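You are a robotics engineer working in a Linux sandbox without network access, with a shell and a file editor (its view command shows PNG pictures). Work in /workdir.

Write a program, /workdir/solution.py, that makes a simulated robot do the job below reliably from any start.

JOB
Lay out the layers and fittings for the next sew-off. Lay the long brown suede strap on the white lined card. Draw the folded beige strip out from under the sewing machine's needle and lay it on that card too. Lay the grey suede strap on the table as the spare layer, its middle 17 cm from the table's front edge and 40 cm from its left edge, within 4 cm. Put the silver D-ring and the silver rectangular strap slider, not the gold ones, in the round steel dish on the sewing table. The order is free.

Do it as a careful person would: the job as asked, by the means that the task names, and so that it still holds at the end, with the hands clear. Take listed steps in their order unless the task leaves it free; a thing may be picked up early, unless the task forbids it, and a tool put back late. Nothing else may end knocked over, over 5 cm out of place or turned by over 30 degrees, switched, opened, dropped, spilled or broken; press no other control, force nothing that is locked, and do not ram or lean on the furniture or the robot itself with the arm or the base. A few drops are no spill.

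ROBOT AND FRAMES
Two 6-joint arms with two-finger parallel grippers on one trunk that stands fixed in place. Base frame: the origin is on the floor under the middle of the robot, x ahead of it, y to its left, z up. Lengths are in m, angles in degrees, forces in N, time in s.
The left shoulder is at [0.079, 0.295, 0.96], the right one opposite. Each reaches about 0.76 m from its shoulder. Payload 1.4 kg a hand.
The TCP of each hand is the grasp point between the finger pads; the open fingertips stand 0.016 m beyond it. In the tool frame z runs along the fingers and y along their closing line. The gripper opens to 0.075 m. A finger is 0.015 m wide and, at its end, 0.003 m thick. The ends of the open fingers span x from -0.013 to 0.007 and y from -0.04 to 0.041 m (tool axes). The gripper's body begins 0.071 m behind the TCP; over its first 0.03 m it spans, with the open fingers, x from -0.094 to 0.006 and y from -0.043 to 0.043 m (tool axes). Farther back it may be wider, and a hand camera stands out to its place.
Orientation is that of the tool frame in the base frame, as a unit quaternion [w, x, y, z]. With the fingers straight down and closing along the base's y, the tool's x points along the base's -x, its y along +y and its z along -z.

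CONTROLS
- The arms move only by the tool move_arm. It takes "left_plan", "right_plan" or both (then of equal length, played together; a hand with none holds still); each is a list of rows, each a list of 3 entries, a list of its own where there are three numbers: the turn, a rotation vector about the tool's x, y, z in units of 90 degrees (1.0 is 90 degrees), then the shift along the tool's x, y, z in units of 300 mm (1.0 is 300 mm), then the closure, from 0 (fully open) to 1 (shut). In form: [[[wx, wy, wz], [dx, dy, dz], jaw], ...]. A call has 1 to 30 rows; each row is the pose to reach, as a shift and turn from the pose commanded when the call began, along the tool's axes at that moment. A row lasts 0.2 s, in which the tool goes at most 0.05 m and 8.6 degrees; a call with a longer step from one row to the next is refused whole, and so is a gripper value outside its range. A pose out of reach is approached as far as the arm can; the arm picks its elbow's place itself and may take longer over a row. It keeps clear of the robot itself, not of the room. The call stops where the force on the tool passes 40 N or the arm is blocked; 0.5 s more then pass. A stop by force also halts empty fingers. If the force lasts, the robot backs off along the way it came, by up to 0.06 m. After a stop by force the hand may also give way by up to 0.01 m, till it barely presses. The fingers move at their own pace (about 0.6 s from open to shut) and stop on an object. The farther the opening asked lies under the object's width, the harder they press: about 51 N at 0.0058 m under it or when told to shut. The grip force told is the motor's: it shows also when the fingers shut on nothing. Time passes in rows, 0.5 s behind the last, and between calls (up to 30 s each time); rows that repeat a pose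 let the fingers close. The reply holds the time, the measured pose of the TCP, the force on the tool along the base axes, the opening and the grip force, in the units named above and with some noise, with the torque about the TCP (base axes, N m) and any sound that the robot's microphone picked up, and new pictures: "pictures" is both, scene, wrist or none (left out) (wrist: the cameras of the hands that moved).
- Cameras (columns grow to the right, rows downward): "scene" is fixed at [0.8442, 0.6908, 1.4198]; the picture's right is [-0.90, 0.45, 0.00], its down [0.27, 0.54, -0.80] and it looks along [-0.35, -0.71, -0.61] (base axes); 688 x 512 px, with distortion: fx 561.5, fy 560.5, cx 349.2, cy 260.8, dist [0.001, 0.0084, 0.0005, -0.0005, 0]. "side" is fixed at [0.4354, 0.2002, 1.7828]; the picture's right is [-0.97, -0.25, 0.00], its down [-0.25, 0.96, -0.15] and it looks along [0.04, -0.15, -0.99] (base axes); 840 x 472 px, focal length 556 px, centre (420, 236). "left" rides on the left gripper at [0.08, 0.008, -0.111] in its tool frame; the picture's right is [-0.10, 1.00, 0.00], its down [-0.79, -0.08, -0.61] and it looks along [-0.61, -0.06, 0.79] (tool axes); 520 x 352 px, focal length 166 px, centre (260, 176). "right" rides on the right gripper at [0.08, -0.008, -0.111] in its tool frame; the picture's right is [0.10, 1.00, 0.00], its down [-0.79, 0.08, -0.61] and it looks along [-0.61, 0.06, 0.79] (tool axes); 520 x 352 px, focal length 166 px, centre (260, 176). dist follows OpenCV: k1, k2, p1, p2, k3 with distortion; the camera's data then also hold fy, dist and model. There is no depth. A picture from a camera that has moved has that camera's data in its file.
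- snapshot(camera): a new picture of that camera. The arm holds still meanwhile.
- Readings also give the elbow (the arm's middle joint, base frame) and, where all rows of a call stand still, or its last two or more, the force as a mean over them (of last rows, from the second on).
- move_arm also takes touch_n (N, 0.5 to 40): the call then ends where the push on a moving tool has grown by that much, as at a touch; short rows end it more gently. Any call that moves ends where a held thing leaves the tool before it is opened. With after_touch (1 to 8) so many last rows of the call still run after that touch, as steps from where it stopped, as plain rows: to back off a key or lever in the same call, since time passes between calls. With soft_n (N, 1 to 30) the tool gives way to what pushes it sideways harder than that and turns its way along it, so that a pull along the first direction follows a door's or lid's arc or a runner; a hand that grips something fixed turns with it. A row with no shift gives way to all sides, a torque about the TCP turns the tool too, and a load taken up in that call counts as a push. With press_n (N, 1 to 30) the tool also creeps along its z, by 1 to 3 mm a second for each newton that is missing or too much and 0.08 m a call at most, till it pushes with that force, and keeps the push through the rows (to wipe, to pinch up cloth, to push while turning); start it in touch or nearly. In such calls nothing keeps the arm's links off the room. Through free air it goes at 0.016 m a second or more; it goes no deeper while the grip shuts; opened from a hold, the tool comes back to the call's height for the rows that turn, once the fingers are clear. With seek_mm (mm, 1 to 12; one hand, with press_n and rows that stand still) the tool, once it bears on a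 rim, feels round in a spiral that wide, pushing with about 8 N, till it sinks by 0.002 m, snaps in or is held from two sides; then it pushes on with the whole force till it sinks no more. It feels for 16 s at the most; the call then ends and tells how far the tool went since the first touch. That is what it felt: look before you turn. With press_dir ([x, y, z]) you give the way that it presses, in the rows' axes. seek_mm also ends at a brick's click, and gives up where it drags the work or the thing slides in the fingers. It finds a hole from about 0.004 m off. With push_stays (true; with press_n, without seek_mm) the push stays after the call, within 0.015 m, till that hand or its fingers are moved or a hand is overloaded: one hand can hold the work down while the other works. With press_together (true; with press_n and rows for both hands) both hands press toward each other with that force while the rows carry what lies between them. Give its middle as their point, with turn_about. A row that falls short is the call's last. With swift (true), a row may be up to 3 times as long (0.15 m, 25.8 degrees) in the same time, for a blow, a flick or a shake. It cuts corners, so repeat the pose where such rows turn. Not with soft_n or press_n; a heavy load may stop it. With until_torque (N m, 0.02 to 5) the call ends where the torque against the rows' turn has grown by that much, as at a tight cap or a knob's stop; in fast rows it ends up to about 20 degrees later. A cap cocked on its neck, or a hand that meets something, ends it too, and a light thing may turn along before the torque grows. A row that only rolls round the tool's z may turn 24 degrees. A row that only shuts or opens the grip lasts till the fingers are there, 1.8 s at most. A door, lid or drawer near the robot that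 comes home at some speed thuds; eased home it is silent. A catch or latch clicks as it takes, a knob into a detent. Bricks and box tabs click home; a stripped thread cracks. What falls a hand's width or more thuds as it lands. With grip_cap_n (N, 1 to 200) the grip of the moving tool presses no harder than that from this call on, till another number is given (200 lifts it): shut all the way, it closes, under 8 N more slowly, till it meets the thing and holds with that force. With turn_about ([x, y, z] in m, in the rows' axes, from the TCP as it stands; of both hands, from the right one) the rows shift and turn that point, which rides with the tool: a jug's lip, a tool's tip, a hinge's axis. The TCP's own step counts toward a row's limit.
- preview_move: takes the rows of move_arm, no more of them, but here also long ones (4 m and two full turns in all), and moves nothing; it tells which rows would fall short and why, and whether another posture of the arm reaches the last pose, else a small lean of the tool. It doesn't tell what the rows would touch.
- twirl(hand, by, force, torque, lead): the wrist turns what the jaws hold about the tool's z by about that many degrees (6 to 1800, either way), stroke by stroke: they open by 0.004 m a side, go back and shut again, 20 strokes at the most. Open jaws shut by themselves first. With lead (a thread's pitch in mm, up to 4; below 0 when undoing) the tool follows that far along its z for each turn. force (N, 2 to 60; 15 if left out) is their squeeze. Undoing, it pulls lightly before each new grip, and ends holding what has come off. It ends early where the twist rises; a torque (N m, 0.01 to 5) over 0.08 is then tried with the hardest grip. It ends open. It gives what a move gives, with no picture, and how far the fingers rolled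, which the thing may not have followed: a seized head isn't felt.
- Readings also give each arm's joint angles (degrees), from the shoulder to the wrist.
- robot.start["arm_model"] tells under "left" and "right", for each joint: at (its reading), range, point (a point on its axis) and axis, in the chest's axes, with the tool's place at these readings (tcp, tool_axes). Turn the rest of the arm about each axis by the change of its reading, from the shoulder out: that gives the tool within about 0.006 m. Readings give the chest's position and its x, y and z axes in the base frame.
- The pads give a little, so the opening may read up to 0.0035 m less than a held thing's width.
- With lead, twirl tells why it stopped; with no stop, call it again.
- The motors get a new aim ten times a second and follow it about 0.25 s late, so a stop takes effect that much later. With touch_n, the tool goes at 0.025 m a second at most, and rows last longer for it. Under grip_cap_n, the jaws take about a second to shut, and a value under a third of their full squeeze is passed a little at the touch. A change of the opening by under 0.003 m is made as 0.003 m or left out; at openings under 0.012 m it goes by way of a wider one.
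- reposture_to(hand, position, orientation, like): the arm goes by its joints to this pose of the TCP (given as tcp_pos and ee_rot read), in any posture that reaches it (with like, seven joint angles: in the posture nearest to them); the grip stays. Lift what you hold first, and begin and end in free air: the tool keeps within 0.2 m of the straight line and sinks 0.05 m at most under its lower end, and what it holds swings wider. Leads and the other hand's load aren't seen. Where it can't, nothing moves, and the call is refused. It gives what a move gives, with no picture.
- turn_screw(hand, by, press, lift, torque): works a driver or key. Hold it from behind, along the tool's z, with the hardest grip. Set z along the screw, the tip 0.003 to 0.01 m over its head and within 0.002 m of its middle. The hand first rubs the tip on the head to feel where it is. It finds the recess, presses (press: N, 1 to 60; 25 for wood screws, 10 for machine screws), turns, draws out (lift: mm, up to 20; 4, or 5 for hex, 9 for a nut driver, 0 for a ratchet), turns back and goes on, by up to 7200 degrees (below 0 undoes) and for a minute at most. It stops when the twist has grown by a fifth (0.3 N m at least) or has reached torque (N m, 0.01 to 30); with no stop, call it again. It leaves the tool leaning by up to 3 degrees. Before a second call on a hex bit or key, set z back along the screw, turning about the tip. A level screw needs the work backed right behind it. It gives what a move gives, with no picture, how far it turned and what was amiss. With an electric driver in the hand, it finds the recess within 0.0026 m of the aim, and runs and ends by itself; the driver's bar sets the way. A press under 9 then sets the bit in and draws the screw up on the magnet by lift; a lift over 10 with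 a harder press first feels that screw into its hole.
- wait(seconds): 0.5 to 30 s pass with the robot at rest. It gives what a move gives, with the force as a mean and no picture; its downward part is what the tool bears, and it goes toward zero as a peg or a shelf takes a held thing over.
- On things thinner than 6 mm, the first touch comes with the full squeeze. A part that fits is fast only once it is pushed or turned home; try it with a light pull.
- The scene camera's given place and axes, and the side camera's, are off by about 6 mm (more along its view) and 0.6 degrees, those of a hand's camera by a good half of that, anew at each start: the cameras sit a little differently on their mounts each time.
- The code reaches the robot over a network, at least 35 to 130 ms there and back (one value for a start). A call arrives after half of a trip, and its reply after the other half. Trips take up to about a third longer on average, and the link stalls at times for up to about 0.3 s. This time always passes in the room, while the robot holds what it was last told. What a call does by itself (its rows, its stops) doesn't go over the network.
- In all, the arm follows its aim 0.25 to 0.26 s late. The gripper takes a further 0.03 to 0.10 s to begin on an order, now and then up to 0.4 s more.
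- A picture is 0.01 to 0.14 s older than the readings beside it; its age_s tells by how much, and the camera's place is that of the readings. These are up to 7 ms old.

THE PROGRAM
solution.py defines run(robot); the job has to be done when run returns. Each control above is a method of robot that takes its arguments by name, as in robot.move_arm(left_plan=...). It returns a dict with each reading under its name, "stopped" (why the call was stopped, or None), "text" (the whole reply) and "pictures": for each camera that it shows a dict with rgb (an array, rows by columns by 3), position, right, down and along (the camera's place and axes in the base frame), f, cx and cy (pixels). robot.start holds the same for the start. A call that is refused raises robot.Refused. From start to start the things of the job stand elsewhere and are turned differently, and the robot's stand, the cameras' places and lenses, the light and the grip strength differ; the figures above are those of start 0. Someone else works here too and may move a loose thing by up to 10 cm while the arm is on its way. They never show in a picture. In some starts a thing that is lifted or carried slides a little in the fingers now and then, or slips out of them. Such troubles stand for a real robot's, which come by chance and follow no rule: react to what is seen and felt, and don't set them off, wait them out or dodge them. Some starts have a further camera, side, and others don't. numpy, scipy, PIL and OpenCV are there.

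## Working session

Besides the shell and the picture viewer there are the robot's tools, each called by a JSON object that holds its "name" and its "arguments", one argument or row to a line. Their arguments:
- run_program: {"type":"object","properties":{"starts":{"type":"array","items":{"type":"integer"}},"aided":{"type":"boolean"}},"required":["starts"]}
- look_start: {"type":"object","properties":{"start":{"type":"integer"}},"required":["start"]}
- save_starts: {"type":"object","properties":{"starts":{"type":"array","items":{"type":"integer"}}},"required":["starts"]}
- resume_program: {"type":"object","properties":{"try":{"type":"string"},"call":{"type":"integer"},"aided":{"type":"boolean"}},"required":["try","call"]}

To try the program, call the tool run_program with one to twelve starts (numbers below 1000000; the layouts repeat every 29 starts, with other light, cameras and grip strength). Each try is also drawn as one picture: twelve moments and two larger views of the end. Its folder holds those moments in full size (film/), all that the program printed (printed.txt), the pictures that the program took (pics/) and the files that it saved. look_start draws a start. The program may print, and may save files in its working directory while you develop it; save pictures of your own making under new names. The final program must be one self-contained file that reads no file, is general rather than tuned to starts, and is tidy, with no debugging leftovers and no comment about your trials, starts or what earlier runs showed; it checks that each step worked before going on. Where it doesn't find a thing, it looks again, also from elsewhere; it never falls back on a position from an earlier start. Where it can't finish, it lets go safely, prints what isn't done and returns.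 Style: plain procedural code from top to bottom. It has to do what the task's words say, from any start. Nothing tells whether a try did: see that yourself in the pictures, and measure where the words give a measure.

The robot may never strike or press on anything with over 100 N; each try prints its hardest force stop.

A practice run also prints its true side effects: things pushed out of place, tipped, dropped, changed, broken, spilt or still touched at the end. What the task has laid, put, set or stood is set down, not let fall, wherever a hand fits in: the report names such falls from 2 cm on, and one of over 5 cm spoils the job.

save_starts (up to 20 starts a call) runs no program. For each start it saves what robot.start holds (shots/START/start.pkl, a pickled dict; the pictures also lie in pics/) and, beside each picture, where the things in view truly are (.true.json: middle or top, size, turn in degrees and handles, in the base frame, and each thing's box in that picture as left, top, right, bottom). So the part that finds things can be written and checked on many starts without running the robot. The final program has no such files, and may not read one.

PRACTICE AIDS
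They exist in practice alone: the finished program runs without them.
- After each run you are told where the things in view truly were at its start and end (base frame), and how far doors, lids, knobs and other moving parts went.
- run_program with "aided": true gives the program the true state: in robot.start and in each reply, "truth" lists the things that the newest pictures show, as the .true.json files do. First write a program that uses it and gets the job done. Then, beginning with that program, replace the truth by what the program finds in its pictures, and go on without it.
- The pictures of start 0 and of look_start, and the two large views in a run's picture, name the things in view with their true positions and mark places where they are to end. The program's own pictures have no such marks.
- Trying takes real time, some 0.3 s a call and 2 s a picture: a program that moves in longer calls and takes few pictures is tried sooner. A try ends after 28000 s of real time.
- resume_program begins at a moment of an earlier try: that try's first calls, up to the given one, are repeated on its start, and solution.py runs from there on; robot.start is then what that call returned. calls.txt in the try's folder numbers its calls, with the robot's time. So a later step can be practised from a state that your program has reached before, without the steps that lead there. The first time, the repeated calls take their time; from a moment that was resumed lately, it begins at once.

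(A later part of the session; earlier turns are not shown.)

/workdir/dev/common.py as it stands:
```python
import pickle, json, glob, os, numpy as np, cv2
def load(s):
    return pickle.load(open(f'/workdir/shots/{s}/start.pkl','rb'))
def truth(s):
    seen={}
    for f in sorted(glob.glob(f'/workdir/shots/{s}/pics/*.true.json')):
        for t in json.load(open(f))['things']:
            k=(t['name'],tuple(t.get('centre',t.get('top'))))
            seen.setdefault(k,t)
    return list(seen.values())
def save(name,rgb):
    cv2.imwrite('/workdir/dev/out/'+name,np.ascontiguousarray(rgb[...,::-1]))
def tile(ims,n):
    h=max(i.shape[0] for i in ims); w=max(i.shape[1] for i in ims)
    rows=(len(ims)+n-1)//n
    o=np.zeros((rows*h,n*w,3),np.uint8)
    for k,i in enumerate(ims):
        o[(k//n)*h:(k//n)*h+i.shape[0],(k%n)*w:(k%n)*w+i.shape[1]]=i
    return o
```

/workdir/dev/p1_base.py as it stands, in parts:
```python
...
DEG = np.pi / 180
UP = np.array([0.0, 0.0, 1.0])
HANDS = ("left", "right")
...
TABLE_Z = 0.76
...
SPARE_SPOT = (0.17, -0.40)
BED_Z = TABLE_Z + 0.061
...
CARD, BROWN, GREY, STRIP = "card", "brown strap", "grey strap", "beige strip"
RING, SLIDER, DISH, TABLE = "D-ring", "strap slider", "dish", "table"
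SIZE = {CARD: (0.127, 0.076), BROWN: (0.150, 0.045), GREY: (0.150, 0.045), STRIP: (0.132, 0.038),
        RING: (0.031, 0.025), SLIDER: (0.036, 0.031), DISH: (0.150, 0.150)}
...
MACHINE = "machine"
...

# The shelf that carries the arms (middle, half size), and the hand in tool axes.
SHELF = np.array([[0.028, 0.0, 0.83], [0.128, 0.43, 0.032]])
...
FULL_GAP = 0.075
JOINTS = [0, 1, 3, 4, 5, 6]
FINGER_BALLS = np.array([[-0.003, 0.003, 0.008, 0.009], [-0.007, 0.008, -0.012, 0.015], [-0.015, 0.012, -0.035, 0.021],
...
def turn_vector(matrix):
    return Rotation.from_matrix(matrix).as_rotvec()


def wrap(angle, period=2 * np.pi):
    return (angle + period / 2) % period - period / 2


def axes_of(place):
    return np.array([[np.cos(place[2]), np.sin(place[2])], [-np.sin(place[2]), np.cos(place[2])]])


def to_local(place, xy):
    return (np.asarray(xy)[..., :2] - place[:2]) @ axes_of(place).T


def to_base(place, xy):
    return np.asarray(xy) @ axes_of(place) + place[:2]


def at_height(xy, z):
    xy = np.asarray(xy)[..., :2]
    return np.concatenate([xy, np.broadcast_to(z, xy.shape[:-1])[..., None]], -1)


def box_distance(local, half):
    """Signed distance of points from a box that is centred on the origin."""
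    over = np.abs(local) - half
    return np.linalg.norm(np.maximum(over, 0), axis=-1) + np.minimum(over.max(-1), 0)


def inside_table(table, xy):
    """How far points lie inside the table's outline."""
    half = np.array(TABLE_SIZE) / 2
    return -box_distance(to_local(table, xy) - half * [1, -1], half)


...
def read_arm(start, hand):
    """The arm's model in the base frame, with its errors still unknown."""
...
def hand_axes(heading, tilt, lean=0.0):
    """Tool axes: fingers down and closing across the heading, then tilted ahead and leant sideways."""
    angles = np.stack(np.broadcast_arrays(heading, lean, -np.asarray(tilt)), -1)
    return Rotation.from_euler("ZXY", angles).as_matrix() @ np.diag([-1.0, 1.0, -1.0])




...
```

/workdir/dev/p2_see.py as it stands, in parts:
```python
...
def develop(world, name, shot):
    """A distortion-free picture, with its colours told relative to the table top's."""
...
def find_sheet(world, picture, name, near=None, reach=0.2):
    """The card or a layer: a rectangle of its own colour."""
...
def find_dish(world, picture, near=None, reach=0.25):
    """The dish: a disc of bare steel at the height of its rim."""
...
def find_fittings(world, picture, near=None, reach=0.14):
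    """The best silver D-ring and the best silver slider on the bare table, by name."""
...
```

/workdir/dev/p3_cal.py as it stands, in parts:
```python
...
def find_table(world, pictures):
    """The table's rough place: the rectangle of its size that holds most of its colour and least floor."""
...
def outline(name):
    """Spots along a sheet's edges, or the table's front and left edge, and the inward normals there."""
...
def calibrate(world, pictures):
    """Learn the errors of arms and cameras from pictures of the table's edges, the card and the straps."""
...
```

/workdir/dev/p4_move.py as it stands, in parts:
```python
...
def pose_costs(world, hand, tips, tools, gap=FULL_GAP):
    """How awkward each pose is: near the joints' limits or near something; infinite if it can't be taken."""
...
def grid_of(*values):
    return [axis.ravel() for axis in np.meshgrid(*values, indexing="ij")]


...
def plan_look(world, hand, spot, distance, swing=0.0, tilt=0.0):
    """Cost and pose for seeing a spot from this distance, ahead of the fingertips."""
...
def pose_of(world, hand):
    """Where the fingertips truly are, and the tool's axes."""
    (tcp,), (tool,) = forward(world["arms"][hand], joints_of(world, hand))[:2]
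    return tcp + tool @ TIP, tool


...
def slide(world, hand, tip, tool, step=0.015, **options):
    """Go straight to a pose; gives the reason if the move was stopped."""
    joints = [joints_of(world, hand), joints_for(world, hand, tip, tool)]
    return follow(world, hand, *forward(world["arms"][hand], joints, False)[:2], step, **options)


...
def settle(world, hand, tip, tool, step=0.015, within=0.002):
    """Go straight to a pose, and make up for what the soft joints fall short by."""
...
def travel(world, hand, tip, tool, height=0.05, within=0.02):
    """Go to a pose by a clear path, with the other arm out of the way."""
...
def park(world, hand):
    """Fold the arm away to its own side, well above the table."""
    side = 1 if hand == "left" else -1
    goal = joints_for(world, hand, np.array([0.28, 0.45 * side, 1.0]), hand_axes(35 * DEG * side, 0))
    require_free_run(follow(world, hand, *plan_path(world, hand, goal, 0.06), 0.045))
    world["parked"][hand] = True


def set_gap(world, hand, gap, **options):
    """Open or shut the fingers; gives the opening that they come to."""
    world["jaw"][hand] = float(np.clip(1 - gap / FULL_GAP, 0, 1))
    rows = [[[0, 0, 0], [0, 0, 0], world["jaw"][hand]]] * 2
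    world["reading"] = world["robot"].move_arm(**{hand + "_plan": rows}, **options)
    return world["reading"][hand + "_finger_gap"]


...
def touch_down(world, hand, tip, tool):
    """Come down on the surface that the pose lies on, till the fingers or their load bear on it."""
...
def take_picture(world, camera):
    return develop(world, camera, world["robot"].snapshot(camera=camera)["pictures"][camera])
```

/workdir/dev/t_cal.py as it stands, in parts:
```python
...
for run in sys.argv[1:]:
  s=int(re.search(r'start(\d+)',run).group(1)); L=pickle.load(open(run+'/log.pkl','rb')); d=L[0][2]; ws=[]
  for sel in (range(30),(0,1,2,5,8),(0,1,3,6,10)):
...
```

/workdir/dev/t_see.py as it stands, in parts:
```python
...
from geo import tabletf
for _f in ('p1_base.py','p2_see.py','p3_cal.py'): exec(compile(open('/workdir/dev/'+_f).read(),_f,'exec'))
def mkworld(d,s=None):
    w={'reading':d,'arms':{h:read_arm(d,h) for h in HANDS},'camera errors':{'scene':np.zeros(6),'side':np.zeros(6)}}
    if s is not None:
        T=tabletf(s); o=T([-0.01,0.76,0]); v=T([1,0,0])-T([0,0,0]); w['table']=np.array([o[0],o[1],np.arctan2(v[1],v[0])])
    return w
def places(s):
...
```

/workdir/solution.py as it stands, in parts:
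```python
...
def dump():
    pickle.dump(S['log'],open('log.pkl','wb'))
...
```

```bash
cd /workdir/dev; cat > p5_plan.py <<'E'
# ---------------------------------------------------------------- choosing how to pinch and where to lay

def footprint_distance(world, name, xy):
    """Distance of points from a thing's outline."""
    return box_distance(to_local(world[name], xy), np.array(SIZE[name]) / 2)


def pinch_choices(world, hand, name):
    """Ways to pinch a thing that lies flat, with their costs."""
    place, fitting = world[name], name in FITTINGS
    if fitting:
        turns, skews, offsets, tilts = grid_of(np.arange(4) * 90 * DEG, np.array([-30, -15, 0, 15, 30]) * DEG, [0.0], TILTS)
    else:
        turns, skews, offsets, tilts = grid_of([0, np.pi], np.array([-15, 0, 15]) * DEG, np.arange(-2, 3) * 0.02, TILTS)
    headings = place[2] + turns + skews
    widths = np.abs(np.c_[np.sin(turns + skews), np.cos(turns + skews)]) @ (SIZE[name] if fitting else (0.015, SIZE[name][1]))
    tools = hand_axes(headings, tilts)
    tips = at_height(to_base(place, np.c_[offsets, 0 * offsets]), TABLE_Z)
    gaps = np.minimum(widths + 0.022, FULL_GAP)
    costs = pose_costs(world, hand, tips, tools, gaps.mean()) + 2.5 * np.abs(skews) + 20 * np.abs(offsets) + 2 * (tilts - 5 * DEG) ** 2
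    reach = np.linspace(-0.5, 0.5, 9)[:, None] * (gaps + 0.006)
    pads = tips[:, :2] + reach[..., None] * tools[:, :2, 1]
    costs += 100 * np.maximum(0.008 - inside_table(world[TABLE], pads).min(0), 0)
    for other in (CARD, BROWN, GREY, RING, SLIDER):
        if other != name and other in world:
            nearest = footprint_distance(world, other, pads).min(0)
            costs += np.clip(0.016 - nearest, 0, 0.02) * (40 if other == CARD else 150)
    return {"cost": costs, "tip": tips, "tool": tools, "tilt": tilts, "gap": gaps, "offset": offsets * np.cos(turns), "skew": skews}


def lay_choices(world, hand, goal, z, offset, skew, aligned):
    """Ways to lay a held thing on a goal place, with their costs; offset and skew tell how it is held."""
    turns, tilts, leans = grid_of(np.arange(0, 360, 15) * DEG, TILTS, np.array([-12, 0, 12]) * DEG)
    along = goal[2] + turns
    tools = hand_axes(along + skew, tilts, leans)
    tips = at_height(goal[:2] + offset * np.c_[np.cos(along), np.sin(along)], z)
    costs = pose_costs(world, hand, tips, tools, 0.02) + 4 * np.abs(leans) + aligned * np.abs(np.sin(turns))
    return {"cost": costs, "tip": tips, "tool": tools, "tilt": tilts}


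def choice(choices, costs):
    return {key: values[costs.argmin()] for key, values in dict(choices, cost=costs).items()}


def plan_pinch(world, hand, name, goal, z, aligned):
    """The best pinch from which this hand can also lay the thing on its goal."""
    pinches, lays = pinch_choices(world, hand, name), lay_choices(world, hand, goal, z, 0, 0, aligned)
    onward = (lays["cost"] + 3 * np.abs(lays["tilt"] - pinches["tilt"][:, None])).min(1)
    return choice(pinches, pinches["cost"] + onward)


E
python3 - <<'E'
s=open('/workdir/dev/p1_base.py').read()
s=s.replace('''SIZE = {CARD''','''FITTINGS = (RING, SLIDER)
SIZE = {CARD''')
s=s.replace('''JOINTS = [''','''TILTS = np.arange(-25, 46, 5) * DEG
JOINTS = [''')
open('/workdir/dev/p1_base.py','w').write(s)
s=open('/workdir/dev/t_see.py').read()
s=s.replace("'p3_cal.py')","'p3_cal.py','p4_move.py','p5_plan.py')")
open('/workdir/dev/t_see.py','w').write(s)
E
cat > t_plan.py <<'E'
from t_see import *
def full(s):
    d=load(s); w=mkworld(d,s); w.update(places(s)); w['load']=[]
    w[MACHINE]=np.r_[to_base(w[TABLE],[0.356,-0.66]),w[TABLE][2]]
    return w
if __name__=='__main__':
  for s in range(29):
    w=full(s); out=[]; t0=time.time()
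    for n,goal,al in ((RING,w[DISH],0),(SLIDER,w[DISH],0),(BROWN,w[CARD],4),(GREY,np.r_[to_base(w[TABLE],SPARE_SPOT),w[TABLE][2]],1)):
        ww=dict(w)
        if n==GREY: ww.pop(BROWN)
        p={h:plan_pinch(ww,h,n,goal,0.763,al) for h in HANDS}; h=min(p,key=lambda h:p[h]['cost']); c=p[h]
        out.append('%s %4.1f t%3d s%3d o%3d (%4.1f)'%(h[0],c['cost'],round(c['tilt']/DEG),round(c['skew']/DEG),c['offset']*1000,p[HANDS[h=='left']]['cost']))
    print('%2d'%s,' | '.join(out),'%.1f'%(time.time()-t0))
E
python3 t_plan.py
```

```text
 0 r  0.0 t  5 s  0 o  0 ( 0.4) | r  0.0 t 10 s  0 o  0 ( 0.4) | l  0.1 t 15 s  0 o  0 ( 3.2) | l  0.0 t  5 s  0 o  0 ( inf) 1.4
 1 r  0.0 t  5 s  0 o  0 ( inf) | r  0.0 t 10 s  0 o  0 ( inf) | l  0.0 t  5 s  0 o  0 ( 4.0) | l  0.0 t  5 s  0 o  0 ( inf) 1.2
 2 r  0.0 t  5 s  0 o  0 ( inf) | r  0.2 t 25 s  0 o  0 ( inf) | l  0.7 t 40 s  0 o  0 ( inf) | l  0.0 t  5 s  0 o  0 ( inf) 1.2
 3 r  0.0 t  5 s  0 o  0 ( inf) | r  0.0 t  5 s  0 o  0 ( inf) | l  0.0 t  5 s  0 o  0 ( 1.8) | l  0.0 t  5 s  0 o  0 ( inf) 1.2
 4 r  0.1 t 15 s  0 o  0 ( inf) | r  0.1 t 15 s  0 o  0 ( inf) | l  0.5 t 35 s  0 o  0 ( inf) | l  0.0 t  5 s  0 o  0 ( inf) 1.2
 5 r  0.0 t  5 s  0 o  0 ( inf) | r  0.0 t  5 s  0 o  0 ( inf) | l  0.0 t  5 s  0 o  0 ( 1.1) | l  0.0 t  5 s  0 o  0 ( inf) 1.2
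 6 r  0.0 t  5 s  0 o  0 ( 0.4) | r  0.1 t 15 s  0 o  0 ( 0.4) | l  0.3 t  5 s  0 o  0 ( 4.9) | l  0.0 t  5 s  0 o  0 ( inf) 1.2
 7 l  0.0 t  5 s  0 o  0 ( 0.0) | l  0.0 t  5 s  0 o  0 ( 1.6) | l  0.1 t -5 s  0 o  0 ( inf) | l  0.0 t  0 s  0 o  0 ( inf) 1.2
 8 r  0.0 t  5 s  0 o  0 ( inf) | r  0.1 t 15 s  0 o  0 ( inf) | l  0.0 t  5 s  0 o  0 ( 1.1) | l  0.0 t  5 s  0 o  0 ( inf) 1.3
 9 r  0.0 t  5 s  0 o  0 ( inf) | r  0.1 t 15 s  0 o  0 ( inf) | l  0.0 t  5 s  0 o  0 ( inf) | l  0.0 t  5 s  0 o  0 ( inf) 1.2
10 r  0.0 t  5 s  0 o  0 ( inf) | r  0.0 t  5 s  0 o  0 ( inf) | l  0.0 t  5 s  0 o  0 ( 1.1) | l  0.0 t  5 s  0 o  0 ( inf) 1.2
11 r  0.0 t  5 s  0 o  0 ( inf) | r  0.1 t 15 s  0 o  0 ( inf) | l  0.0 t  5 s  0 o  0 ( 2.9) | l  0.0 t  5 s  0 o  0 ( inf) 1.2
12 r  0.2 t 25 s  0 o  0 ( 0.5) | r  0.0 t  0 s  0 o  0 ( 0.5) | l  0.1 t 20 s  0 o  0 ( inf) | l  0.0 t  5 s  0 o  0 ( inf) 1.5
13 r  0.0 t  5 s  0 o  0 ( inf) | r  0.0 t  5 s  0 o  0 ( inf) | l  0.1 t 20 s  0 o  0 ( inf) | l  0.0 t  5 s  0 o  0 ( inf) 1.2
14 r  0.0 t  5 s  0 o  0 ( inf) | r  0.4 t 30 s  0 o  0 ( inf) | l  0.1 t 15 s  0 o  0 ( inf) | l  0.0 t  5 s  0 o  0 ( inf) 1.3
15 r  0.0 t  5 s  0 o  0 ( inf) | r  0.2 t 25 s  0 o  0 ( inf) | l  0.0 t  5 s  0 o  0 ( 1.1) | l  0.0 t  5 s  0 o  0 ( inf) 1.2
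16 r  0.1 t  5 s  0 o  0 ( inf) | r  0.0 t  5 s  0 o  0 ( inf) | l  0.3 t 10 s  0 o  0 ( 2.5) | l  0.0 t 10 s  0 o  0 ( inf) 1.2
17 r  0.1 t 15 s  0 o  0 ( inf) | r  0.2 t 25 s  0 o  0 ( inf) | l  0.4 t 30 s  0 o  0 ( inf) | l  0.0 t  5 s  0 o  0 ( inf) 1.2
18 r  0.0 t  5 s  0 o  0 ( 0.5) | r  0.2 t 25 s  0 o  0 ( 0.5) | l  0.0 t  5 s  0 o  0 ( inf) | l  0.0 t  5 s  0 o  0 ( inf) 1.2
19 r  0.0 t  5 s  0 o  0 ( inf) | r  0.0 t  5 s  0 o  0 ( inf) | l  0.1 t 15 s  0 o  0 ( inf) | l  0.0 t  5 s  0 o  0 ( inf) 1.2
20 r  0.0 t  5 s  0 o  0 ( inf) | r  0.1 t 15 s  0 o  0 ( inf) | l  0.0 t  5 s  0 o  0 ( 1.8) | l  0.0 t  5 s  0 o  0 ( inf) 1.2
21 r  0.0 t  5 s  0 o  0 ( inf) | r  0.0 t  5 s  0 o  0 ( inf) | l  0.1 t 15 s  0 o  0 ( inf) | l  0.0 t  5 s  0 o  0 ( inf) 1.4
22 r  0.0 t  5 s  0 o  0 ( inf) | r  0.1 t 15 s  0 o  0 ( inf) | l  0.0 t  0 s  0 o  0 ( 3.2) | l  0.0 t  5 s  0 o  0 ( inf) 1.3
23 l  0.1 t 20 s  0 o  0 ( 1.0) | r  0.0 t  0 s  0 o  0 ( 0.1) | l  0.0 t  5 s  0 o  0 ( inf) | l  0.0 t  5 s  0 o  0 ( inf) 1.2
24 r  0.0 t  5 s  0 o  0 ( inf) | r  0.0 t  5 s  0 o  0 ( inf) | l  0.0 t  5 s  0 o  0 ( inf) | l  0.0 t  5 s  0 o  0 ( inf) 1.2
25 r  0.2 t 20 s  0 o  0 ( 0.2) | r  0.0 t  5 s  0 o  0 ( 0.2) | l  0.1 t 20 s  0 o  0 ( inf) | l  0.0 t  5 s  0 o  0 ( inf) 1.2
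26 r  0.0 t  5 s  0 o  0 ( inf) | r  0.0 t  5 s  0 o  0 ( inf) | l  0.1 t 20 s  0 o  0 ( 5.1) | l  0.0 t  5 s  0 o  0 ( inf) 1.2
27 r  0.0 t  5 s  0 o  0 ( inf) | r  0.0 t  5 s  0 o  0 ( inf) | l  0.1 t 20 s  0 o  0 ( 3.2) | l  0.0 t  5 s  0 o  0 ( inf) 1.2
28 r  0.0 t  5 s  0 o  0 ( inf) | r  0.0 t  5 s  0 o  0 ( inf) | l  0.0 t  5 s  0 o  0 ( 3.2) | l  0.0 t  5 s  0 o  0 ( inf) 1.2
```

```bash
cd /workdir/dev; cat > p6_job.py <<'E'
# ---------------------------------------------------------------- keeping track of the things

def find(world, picture, name, near=None):
    """The thing's place and score in this picture, or None if it doesn't show clearly."""
    if name in FITTINGS:
        found = find_fittings(world, picture, near).get(name)
    else:
        found = find_dish(world, picture, near) if name == DISH else find_sheet(world, picture, name, near)
    return found if found and found["score"] > LEAST_SCORE[name] else None


def update(world, picture, name, slack=0.0):
    """Note where a thing shows near its last place, unless that is within the slack; tells if it showed."""
    found = find(world, picture, name, world[name][:2] if name in world else None)
    say("update", picture["name"], name, found and (found["place"].round(3), round(found["score"], 2)))
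    if found and (name not in world or np.linalg.norm(found["place"][:2] - world[name][:2]) >= slack):
        world[name] = found["place"]
    return found is not None


def look_at(world, spot, distance, swing=0.0, tilt=0.0, hands=HANDS):
    """A picture of a spot by the hand that gets there best, or None if none does."""
    plans = {hand: plan_look(world, hand, spot, distance, swing, tilt) for hand in hands}
    hand = min(plans, key=lambda key: plans[key][0] + 0.7 * world["parked"][key])
    cost, tip, tool = plans[hand]
    if not np.isfinite(cost):
        return None
    travel(world, hand, tip, tool)
    if world["jaw"][hand] > 0:
        set_gap(world, hand, FULL_GAP)
    return take_picture(world, hand)


def survey(world):
    """Find the table, look over its front half with both hands, calibrate, and find the things."""
    shots = world["reading"]["pictures"]
    for names in (["scene"], shots, shots):
        pictures = [develop(world, name, shots[name]) for name in names]
        world[TABLE] = find_table(world, pictures)
    update(world, pictures[list(shots).index("scene")], DISH)
    for hand, inward in zip(HANDS, (-1, 1)):
        foot = to_local(world[TABLE], world["arms"][hand]["point"][0])
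        for back, across, distance, swing, tilt in SURVEY:
            spot = at_height(to_base(world[TABLE], (back, foot[1] + inward * across)), TABLE_Z)
            pictures.append(look_at(world, spot, distance, swing * inward * DEG, tilt * DEG, [hand]))
    park(world, "right")
    pictures += [take_picture(world, name) for name in shots if name not in HANDS]
    pictures = [picture for picture in pictures if picture]
    say("miss", calibrate(world, pictures))
    for name in (DISH, RING, SLIDER):
        finds = [find(world, picture, name) for picture in pictures if name == DISH or picture["name"] in HANDS]
        say(name, [(found["place"].round(3), round(found["score"], 2)) for found in finds if found])
        if any(finds):
            world[name] = max(filter(None, finds), key=lambda found: found["score"])["place"]
    world[MACHINE] = np.r_[to_base(world[TABLE], [0.356, -0.66]), world[TABLE][2]]


# ---------------------------------------------------------------- moving the things

def goal_of(world, name):
    """The place where a thing is to lie, the height there, and how much its direction matters."""
    if name in FITTINGS:
        side = 0.022 if name == RING else -0.022
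        return np.append(world[DISH][:2] + side * axes_of(world[TABLE])[1], 0), TABLE_Z + 0.003, 0
    if name == GREY:
        return np.append(to_base(world[TABLE], SPARE_SPOT), world[TABLE][2]), TABLE_Z, 1
    card = world[CARD].copy()
    card[2] = world[TABLE][2] + wrap(card[2] - world[TABLE][2], np.pi)
    return np.append(to_base(card, (0, 0.013 if name == BROWN else -0.015)), card[2]), TABLE_Z + 0.001, 4


def hover_over(world, name):
    """Bring a hand over the thing and look, till the thing lies where the pinch is planned."""
    for _ in range(4):
        plans = {hand: plan_pinch(world, hand, name, *goal_of(world, name)) for hand in HANDS}
        hand = min(plans, key=lambda key: plans[key]["cost"] + 0.3 * world["parked"][key])
        pinch, planned = plans[hand], world[name]
        say("pinch", name, hand, pinch["cost"], pinch["tilt"] / DEG, pinch["skew"] / DEG, pinch["gap"])
        if not np.isfinite(pinch["cost"]):
            raise RuntimeError("the %s is out of reach" % name)
        travel(world, hand, pinch["tip"] + 0.055 * UP, pinch["tool"], within=0.006)
        if world["jaw"][hand] > 0:
            set_gap(world, hand, FULL_GAP)
        picture = take_picture(world, hand)
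        if not update(world, picture, name):
            raise RuntimeError("the %s doesn't show" % name)
        if np.linalg.norm(world[name][:2] - planned[:2]) < 0.015:
            return hand, plan_pinch(world, hand, name, *goal_of(world, name))
    raise RuntimeError("the %s doesn't stay put" % name)


def transfer(world, name):
    hand, pinch = hover_over(world, name)
    travel(world, hand, pinch["tip"] + 0.03 * UP, pinch["tool"], 0.03)
    set_gap(world, hand, pinch["gap"])
    say("touch", touch_down(world, hand, pinch["tip"], pinch["tool"]), (pose_of(world, hand)[0] - pinch["tip"]).round(4))
    take_picture(world, hand)
    say("gap", set_gap(world, hand, 0), (pose_of(world, hand)[0] - pinch["tip"]).round(4))
    world["load"] = [[x, 0, 0.012, 0.006] for x in ((-0.015, 0.015) if name in FITTINGS else np.arange(-3, 4) * 0.024)]
    settle(world, hand, pinch["tip"] + 0.025 * UP, pinch["tool"], within=0.01)
    say("lifted", world["reading"][hand + "_finger_gap"])
    take_picture(world, hand)
    goal, z, aligned = goal_of(world, name)
    lays = lay_choices(world, hand, goal, z, pinch["offset"], pinch["skew"], aligned)
    swing = np.linalg.norm(turn_vector(lays["tool"] @ pinch["tool"].T), axis=1)
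    lay = choice(lays, lays["cost"] + 3 * np.abs(lays["tilt"] - pinch["tilt"]) + 0.1 * swing)
    travel(world, hand, lay["tip"] + (0.06 if name in FITTINGS else 0.03) * UP, lay["tool"], 0.025, 0.006)
    say("carried", world["reading"][hand + "_finger_gap"])
    picture = take_picture(world, hand)
    update(world, picture, DISH if name in FITTINGS else CARD, 1.0)
    say("touch", touch_down(world, hand, lay["tip"], lay["tool"]), (pose_of(world, hand)[0] - lay["tip"]).round(4))
    slide(world, hand, pose_of(world, hand)[0] + 0.004 * UP, lay["tool"])
    set_gap(world, hand, world["reading"][hand + "_finger_gap"] + (0.014 if name in FITTINGS else 0.05))
    world["load"] = []
    settle(world, hand, lay["tip"] + 0.08 * UP, lay["tool"], within=0.02)
    set_gap(world, hand, FULL_GAP)
    picture = take_picture(world, hand)
    if name in FITTINGS:
        world[name] = goal
    else:
        update(world, picture, name)


def run(robot):
    world = {"robot": robot, "reading": robot.start, "arms": {hand: read_arm(robot.start, hand) for hand in HANDS},
             "camera errors": {name: np.zeros(6) for name in robot.start["pictures"] if name not in HANDS},
             "jaw": dict.fromkeys(HANDS, 0.0), "parked": dict.fromkeys(HANDS, False), "load": []}
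    DEV["world"] = world
    survey(world)
    for name in (RING, SLIDER, BROWN, GREY):
        transfer(world, name)
    for dist, tilt in ((0.3, 30), (0.22, 45)):
        look_at(world, at_height(to_base(world[MACHINE], (0.01, 0)), BED_Z), dist, 0, tilt * DEG)
    for hand in HANDS:
        park(world, hand)
E
python3 - <<'E'
s=open('/workdir/dev/p1_base.py').read()
s=s.replace('''# The shelf that''','''LEAST_SCORE = {CARD: 0.3, BROWN: 0.4, GREY: 0.35, STRIP: 0.4, RING: 0.45, SLIDER: 0.45, DISH: 0.5}

# Each hand's survey: a spot's distance from the front edge and from the arm's foot toward the other arm,
# the camera's distance from it, and the hand's swing and tilt in degrees.
SURVEY = [(0.10, -0.15, 0.34, 0, 0), (0.12, 0.0, 0.23, 50, 0), (0.10, 0.14, 0.22, -60, 0), (0.12, 0.30, 0.32, -20, 0),
          (0.22, 0.22, 0.25, 0, 25)]

# The shelf that''')
open('/workdir/dev/p1_base.py','w').write(s)
E
cat > devwrap.py <<'E'


# ======== development only
import pickle, time, traceback
DEV = {"log": [], "t0": time.time()}
np.set_printoptions(suppress=True, linewidth=200, precision=4)
def say(*a):
    print(len(DEV["log"]), *a, file=open("say.txt", "a"))
class _Spy:
    def __init__(self, robot):
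        self._r = robot; self.start = robot.start; self.Refused = robot.Refused
        DEV["log"].append(("start", {}, robot.start, None))
    def __getattr__(self, name):
        def call(**k):
            r = getattr(self._r, name)(**k)
            w = DEV.get("world", {})
            snap = pickle.loads(pickle.dumps({a: b for a, b in w.items() if a not in ("robot", "reading", "pictures")})) if name == "snapshot" or r.get("stopped") else None
            DEV["log"].append((name, k, r, snap))
            if r.get("stopped") and "as much as was asked" not in r["stopped"]: say("STOP", r["stopped"][:200])
            return r
        return call
_run = run
_print = print
def print(*a, **k):
    _print(*a, **k)
    if "file" not in k: say("PRINT", *a)
def run(robot):
    try:
        _run(_Spy(robot))
    except Exception:
        say(traceback.format_exc()); _print(traceback.format_exc()[-400:])
    finally:
        say("cpu", round(time.process_time()), "real", round(time.time() - DEV["t0"]))
        pickle.dump(DEV["log"], open("log.pkl", "wb"))
E
cat > build.sh <<'E'
#!/bin/bash
cd /workdir/dev
cat p1_base.py p2_see.py p3_cal.py p4_move.py p5_plan.py p6_job.py "$@" devwrap.py > ../solution.py
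python3 -m py_compile ../solution.py
E
chmod +x build.sh; ./build.sh
```

```text
(no output)
```

{"name": "run_program", "arguments": {
  "starts": [0]
}}

```text
start 0: the program ran to its end; ended at 137 s after 100 calls; force stops 0; side effects: none; picture: runs/005_start0/film.png
truly, at the start (base frame, m): suede strap middle [0.5, 0.21, 0.761], its own corners [[0.424, 0.227, 0.763], [0.427, 0.182, 0.761], [0.576, 0.193, 0.761], [0.573, 0.238, 0.763]], 100% lying open; job card middle [0.551, 0.086, 0.76], turned -1.0 degrees; folded suede strip middle [0.752, -0.05, 0.83], its own corners [[0.807, -0.031, 0.859], [0.807, -0.069, 0.859], [0.805, -0.069, 0.861], [0.805, -0.032, 0.861]], 45% lying open; suede strap middle [0.481, 0.399, 0.761], its own corners [[0.408, 0.427, 0.763], [0.404, 0.382, 0.761], [0.553, 0.37, 0.761], [0.557, 0.415, 0.763]], 100% lying open; sewing table front top [0.46, -0.15, 0.76], turned -90.0 degrees; D-ring middle [0.381, -0.021, 0.762], turned 131.0 degrees; fittings dish middle [0.466, -0.144, 0.781], turned 1.0 degrees; strap slider middle [0.467, 0.015, 0.762], turned 148.0 degrees; doubled suede offcut middle [0.673, 0.225, 0.762], its own corners [[0.729, 0.252, 0.761], [0.733, 0.208, 0.761], [0.724, 0.209, 0.762], [0.719, 0.253, 0.762]], 55% lying open; doubled suede offcut middle [0.678, 0.295, 0.762], its own corners [[0.74, 0.332, 0.761], [0.75, 0.293, 0.761], [0.739, 0.287, 0.762], [0.731, 0.326, 0.762]], 56% lying open; doubled suede offcut middle [0.689, 0.149, 0.762], its own corners [[0.735, 0.198, 0.761], [0.754, 0.161, 0.761], [0.749, 0.155, 0.762], [0.73, 0.193, 0.762]], 55% lying open; zigzag slider middle [0.701, -0.15, 1.001], slid to 0.0 (shut 0.0, open 0.036)
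truly, at the end (base frame, m): suede strap middle [0.547, 0.102, 0.767], its own corners [[0.474, 0.125, 0.762], [0.473, 0.081, 0.761], [0.622, 0.08, 0.766], [0.621, 0.124, 0.77]], 100% lying open; job card middle [0.552, 0.086, 0.76], turned -2.0 degrees; folded suede strip middle [0.752, -0.05, 0.83], its own corners [[0.807, -0.031, 0.859], [0.807, -0.069, 0.859], [0.805, -0.069, 0.861], [0.805, -0.032, 0.861]], 45% lying open; suede strap middle [0.481, 0.399, 0.761], its own corners [[0.408, 0.427, 0.763], [0.404, 0.382, 0.761], [0.553, 0.37, 0.761], [0.557, 0.415, 0.763]], 100% lying open; sewing table front top [0.46, -0.15, 0.76], turned -90.0 degrees; D-ring middle [0.463, -0.125, 0.776], turned 91.0 degrees; fittings dish middle [0.466, -0.144, 0.781], turned 1.0 degrees; strap slider middle [0.467, 0.015, 0.762], turned 148.0 degrees; doubled suede offcut middle [0.678, 0.295, 0.762], its own corners [[0.74, 0.332, 0.761], [0.75, 0.293, 0.761], [0.739, 0.287, 0.762], [0.731, 0.326, 0.762]], 56% lying open; doubled suede offcut middle [0.673, 0.225, 0.762], its own corners [[0.729, 0.252, 0.761], [0.733, 0.208, 0.761], [0.724, 0.209, 0.762], [0.719, 0.253, 0.762]], 55% lying open; doubled suede offcut middle [0.689, 0.149, 0.762], its own corners [[0.735, 0.198, 0.761], [0.754, 0.161, 0.761], [0.749, 0.155, 0.762], [0.73, 0.193, 0.762]], 55% lying open; strap slider middle [0.815, 0.37, 0.762], turned 54.0 degrees; D-ring middle [0.811, 0.312, 0.762], turned -13.0 degrees; ruler middle [0.81, 0.565, 0.761], turned 0.0 degrees; pencil middle [0.85, 0.51, 0.764], turned -10.0 degrees; leather clip jaw middle [0.837, 0.249, 0.775], turned to -0.0 degrees (shut 0.0, open 28.0)
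truly, parts that move: zigzag slider slides from 0 (shut) to 36 (open) mm: 0 at the start, 0 to 0 on the way, 0 at the end; leather clip jaw turns from 0 (shut) to 28 (open) degrees: -0 at the start, -0 to -0 on the way, -0 at the end; slide plate slides from 0 (shut) to 50 (open) mm: 0 at the start, 0 to 0 on the way, 0 at the end; thread tension dial turns from 0 (shut) to 240 (open) degrees: -0 at the start, -0 to -0 on the way, -0 at the end; needle bar slides from -24 (shut) to 10 (open) mm: -0 at the start, -0 to -0 on the way, -0 at the end; presser foot thumb screw turns from 0 (shut) to 90 (open) degrees: 0 at the start, 0 to 0 on the way, 0 at the end; presser foot slides from 0 (shut) to 12 (open) mm: 11.4 at the start, 11.4 to 11.4 on the way, 11.4 at the end; foot pressure knob turns from 0 (shut) to 180 (open) degrees: 90 at the start, 90 to 90 on the way, 90 at the end
_run(_Spy(robot))
    ~~~~^^^^^^^^^^^^^
  File "solution.py", line 911, in run
    transfer(world, name)
    ~~~~~~~~^^^^^^^^^^^^^
  File "solution.py", line 873, in transfer
    hand, pinch = hover_over(world, name)
                  ~~~~~~~~~~^^^^^^^^^^^^^
  File "solution.py", line 866, in hover_over
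    raise RuntimeError("the %s doesn't show" % name)
RuntimeError: the grey strap doesn't show
```

```bash
cd /workdir; cat runs/005_start0/say.txt | cut -c1-420; cat > dev/pics.py <<'E'
import sys; sys.path.insert(0,'/workdir/dev')
from common import *
run=glob.glob('/workdir/runs/'+sys.argv[1]+'*')[0]; L=pickle.load(open(run+'/log.pkl','rb'))
lo,hi=int(sys.argv[2]),int(sys.argv[3]); ims=[]
for i,l in enumerate(L):
    if l[0]=='snapshot' and lo<=i<=hi:
        for c,p in l[2]['pictures'].items():
            im=cv2.resize(np.clip(p['rgb']*1.25,0,255).astype(np.uint8),(520,352),interpolation=cv2.INTER_AREA)
            if len(sys.argv)>4: im=im[:250,100:420].copy()
            cv2.putText(im,'%d %s'%(i,c),(5,18),0,0.6,(255,255,255),2); ims.append(im)
save('a.png',tile(ims,5 if len(sys.argv)>4 else 3))
E
python3 dev/pics.py 005 0 200 crop
```

```text
1 update scene dish (array([ 0.473, -0.147, -0.035]), 0.88)
26 miss 0.3673372603235831
26 dish [(array([ 0.465, -0.15 , -0.077]), 0.89), (array([ 0.723, -0.705,  0.158]), 0.51), (array([ 0.465, -0.15 , -0.051]), 0.86), (array([ 0.462, -0.15 ,  0.132]), 0.96), (array([ 0.498, -0.756, -0.077]), 0.56), (array([ 0.383,  0.579, -0.156]), 0.55), (array([ 0.402, -0.858,  0.053]), 0.64), (array([ 0.468, -0.159, -0.077]), 0.79), (array([ 0.462, -0.15 , -0.104]), 0.81), (array([ 0.566,  0.483, -0.156]), 0.51), (
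26 D-ring [(array([ 0.376, -0.024,  2.279]), np.float64(0.81)), (array([ 0.752, -0.841,  1.52 ]), np.float64(0.49)), (array([ 0.465, -0.346,  1.729]), np.float64(0.57)), (array([0.46 , 0.01 , 4.137]), np.float64(0.73)), (array([ 0.379, -0.029,  2.253]), np.float64(0.82)), (array([ 0.379, -0.035,  2.226]), np.float64(0.7)), (array([ 0.775, -0.405,  5.944]), np.float64(0.53)), (array([ 0.378, -0.025,  2.226]), np.float
26 strap slider [(array([0.466, 0.007, 2.593]), np.float64(0.78)), (array([0.466, 0.01 , 2.593]), np.float64(0.64)), (array([0.468, 0.006, 2.619]), np.float64(0.61)), (array([0.464, 0.012, 2.567]), np.float64(0.75)), (array([0.465, 0.012, 2.593]), np.float64(0.76)), (array([0.466, 0.013, 2.593]), np.float64(0.79))]
26 pinch D-ring right 0.0 5.0 0.0 0.047
30 update right D-ring (array([ 0.376, -0.023,  2.279]), np.float64(0.8))
35 touch 0.001474090342600043 [ 0.0009 -0.0003  0.0015]
37 gap 0.0239 [ 0.0009 -0.0003  0.0015]
38 lifted 0.0239
41 carried 0.0239
42 update right dish (array([ 0.464, -0.151, -0.104]), 0.68)
45 touch 0.011466420523145393 [-0.0009  0.0005  0.0115]
50 pinch strap slider right 0.015230870989335428 10.0 0.0 0.058
54 update right strap slider (array([0.464, 0.015, 2.593]), np.float64(0.79))
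60 touch 0.011367393294827166 [-0.0012 -0.0001  0.0114]
62 gap 0.0 [-0.0014 -0.0002  0.0109]
63 lifted 0.0
65 carried 0.0
66 update right dish (array([ 0.461, -0.154, -0.077]), 0.66)
69 touch 0.011396931605658356 [-0.0021 -0.001   0.0114]
74 pinch brown strap left 0.06092348395734169 14.999999999999998 0.0 0.067
77 update left brown strap (array([0.499, 0.204, 0.08 ]), np.float64(0.85))
83 touch 0.00545509436898961 [-0.0001  0.0008  0.0055]
85 gap 0.003 [-0.0001  0.0011  0.0062]
87 lifted 0.003
90 carried 0.003
91 update left card (array([ 0.55 ,  0.079, -0.025]), np.float64(0.33))
94 touch 0.008280181410701304 [-0.0032  0.0019  0.0083]
99 update left brown strap (array([0.547, 0.098, 0.001]), np.float64(0.69))
99 pinch grey strap left 0.0 5.0 0.0 0.067
101 update left grey strap None
101 Traceback (most recent call last):
  File "solution.py", line 944, in run
    _run(_Spy(robot))
    ~~~~^^^^^^^^^^^^^
  File "solution.py", line 911, in run
    transfer(world, name)
    ~~~~~~~~^^^^^^^^^^^^^
  File "solution.py", line 873, in transfer
    hand, pinch = hover_over(world, name)
                  ~~~~~~~~~~^^^^^^^^^^^^^
  File "solution.py", line 866, in hover_over
    raise RuntimeError("the %s doesn't show" % name)
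RuntimeError: the grey strap doesn't show

101 cpu 31 real 158
```

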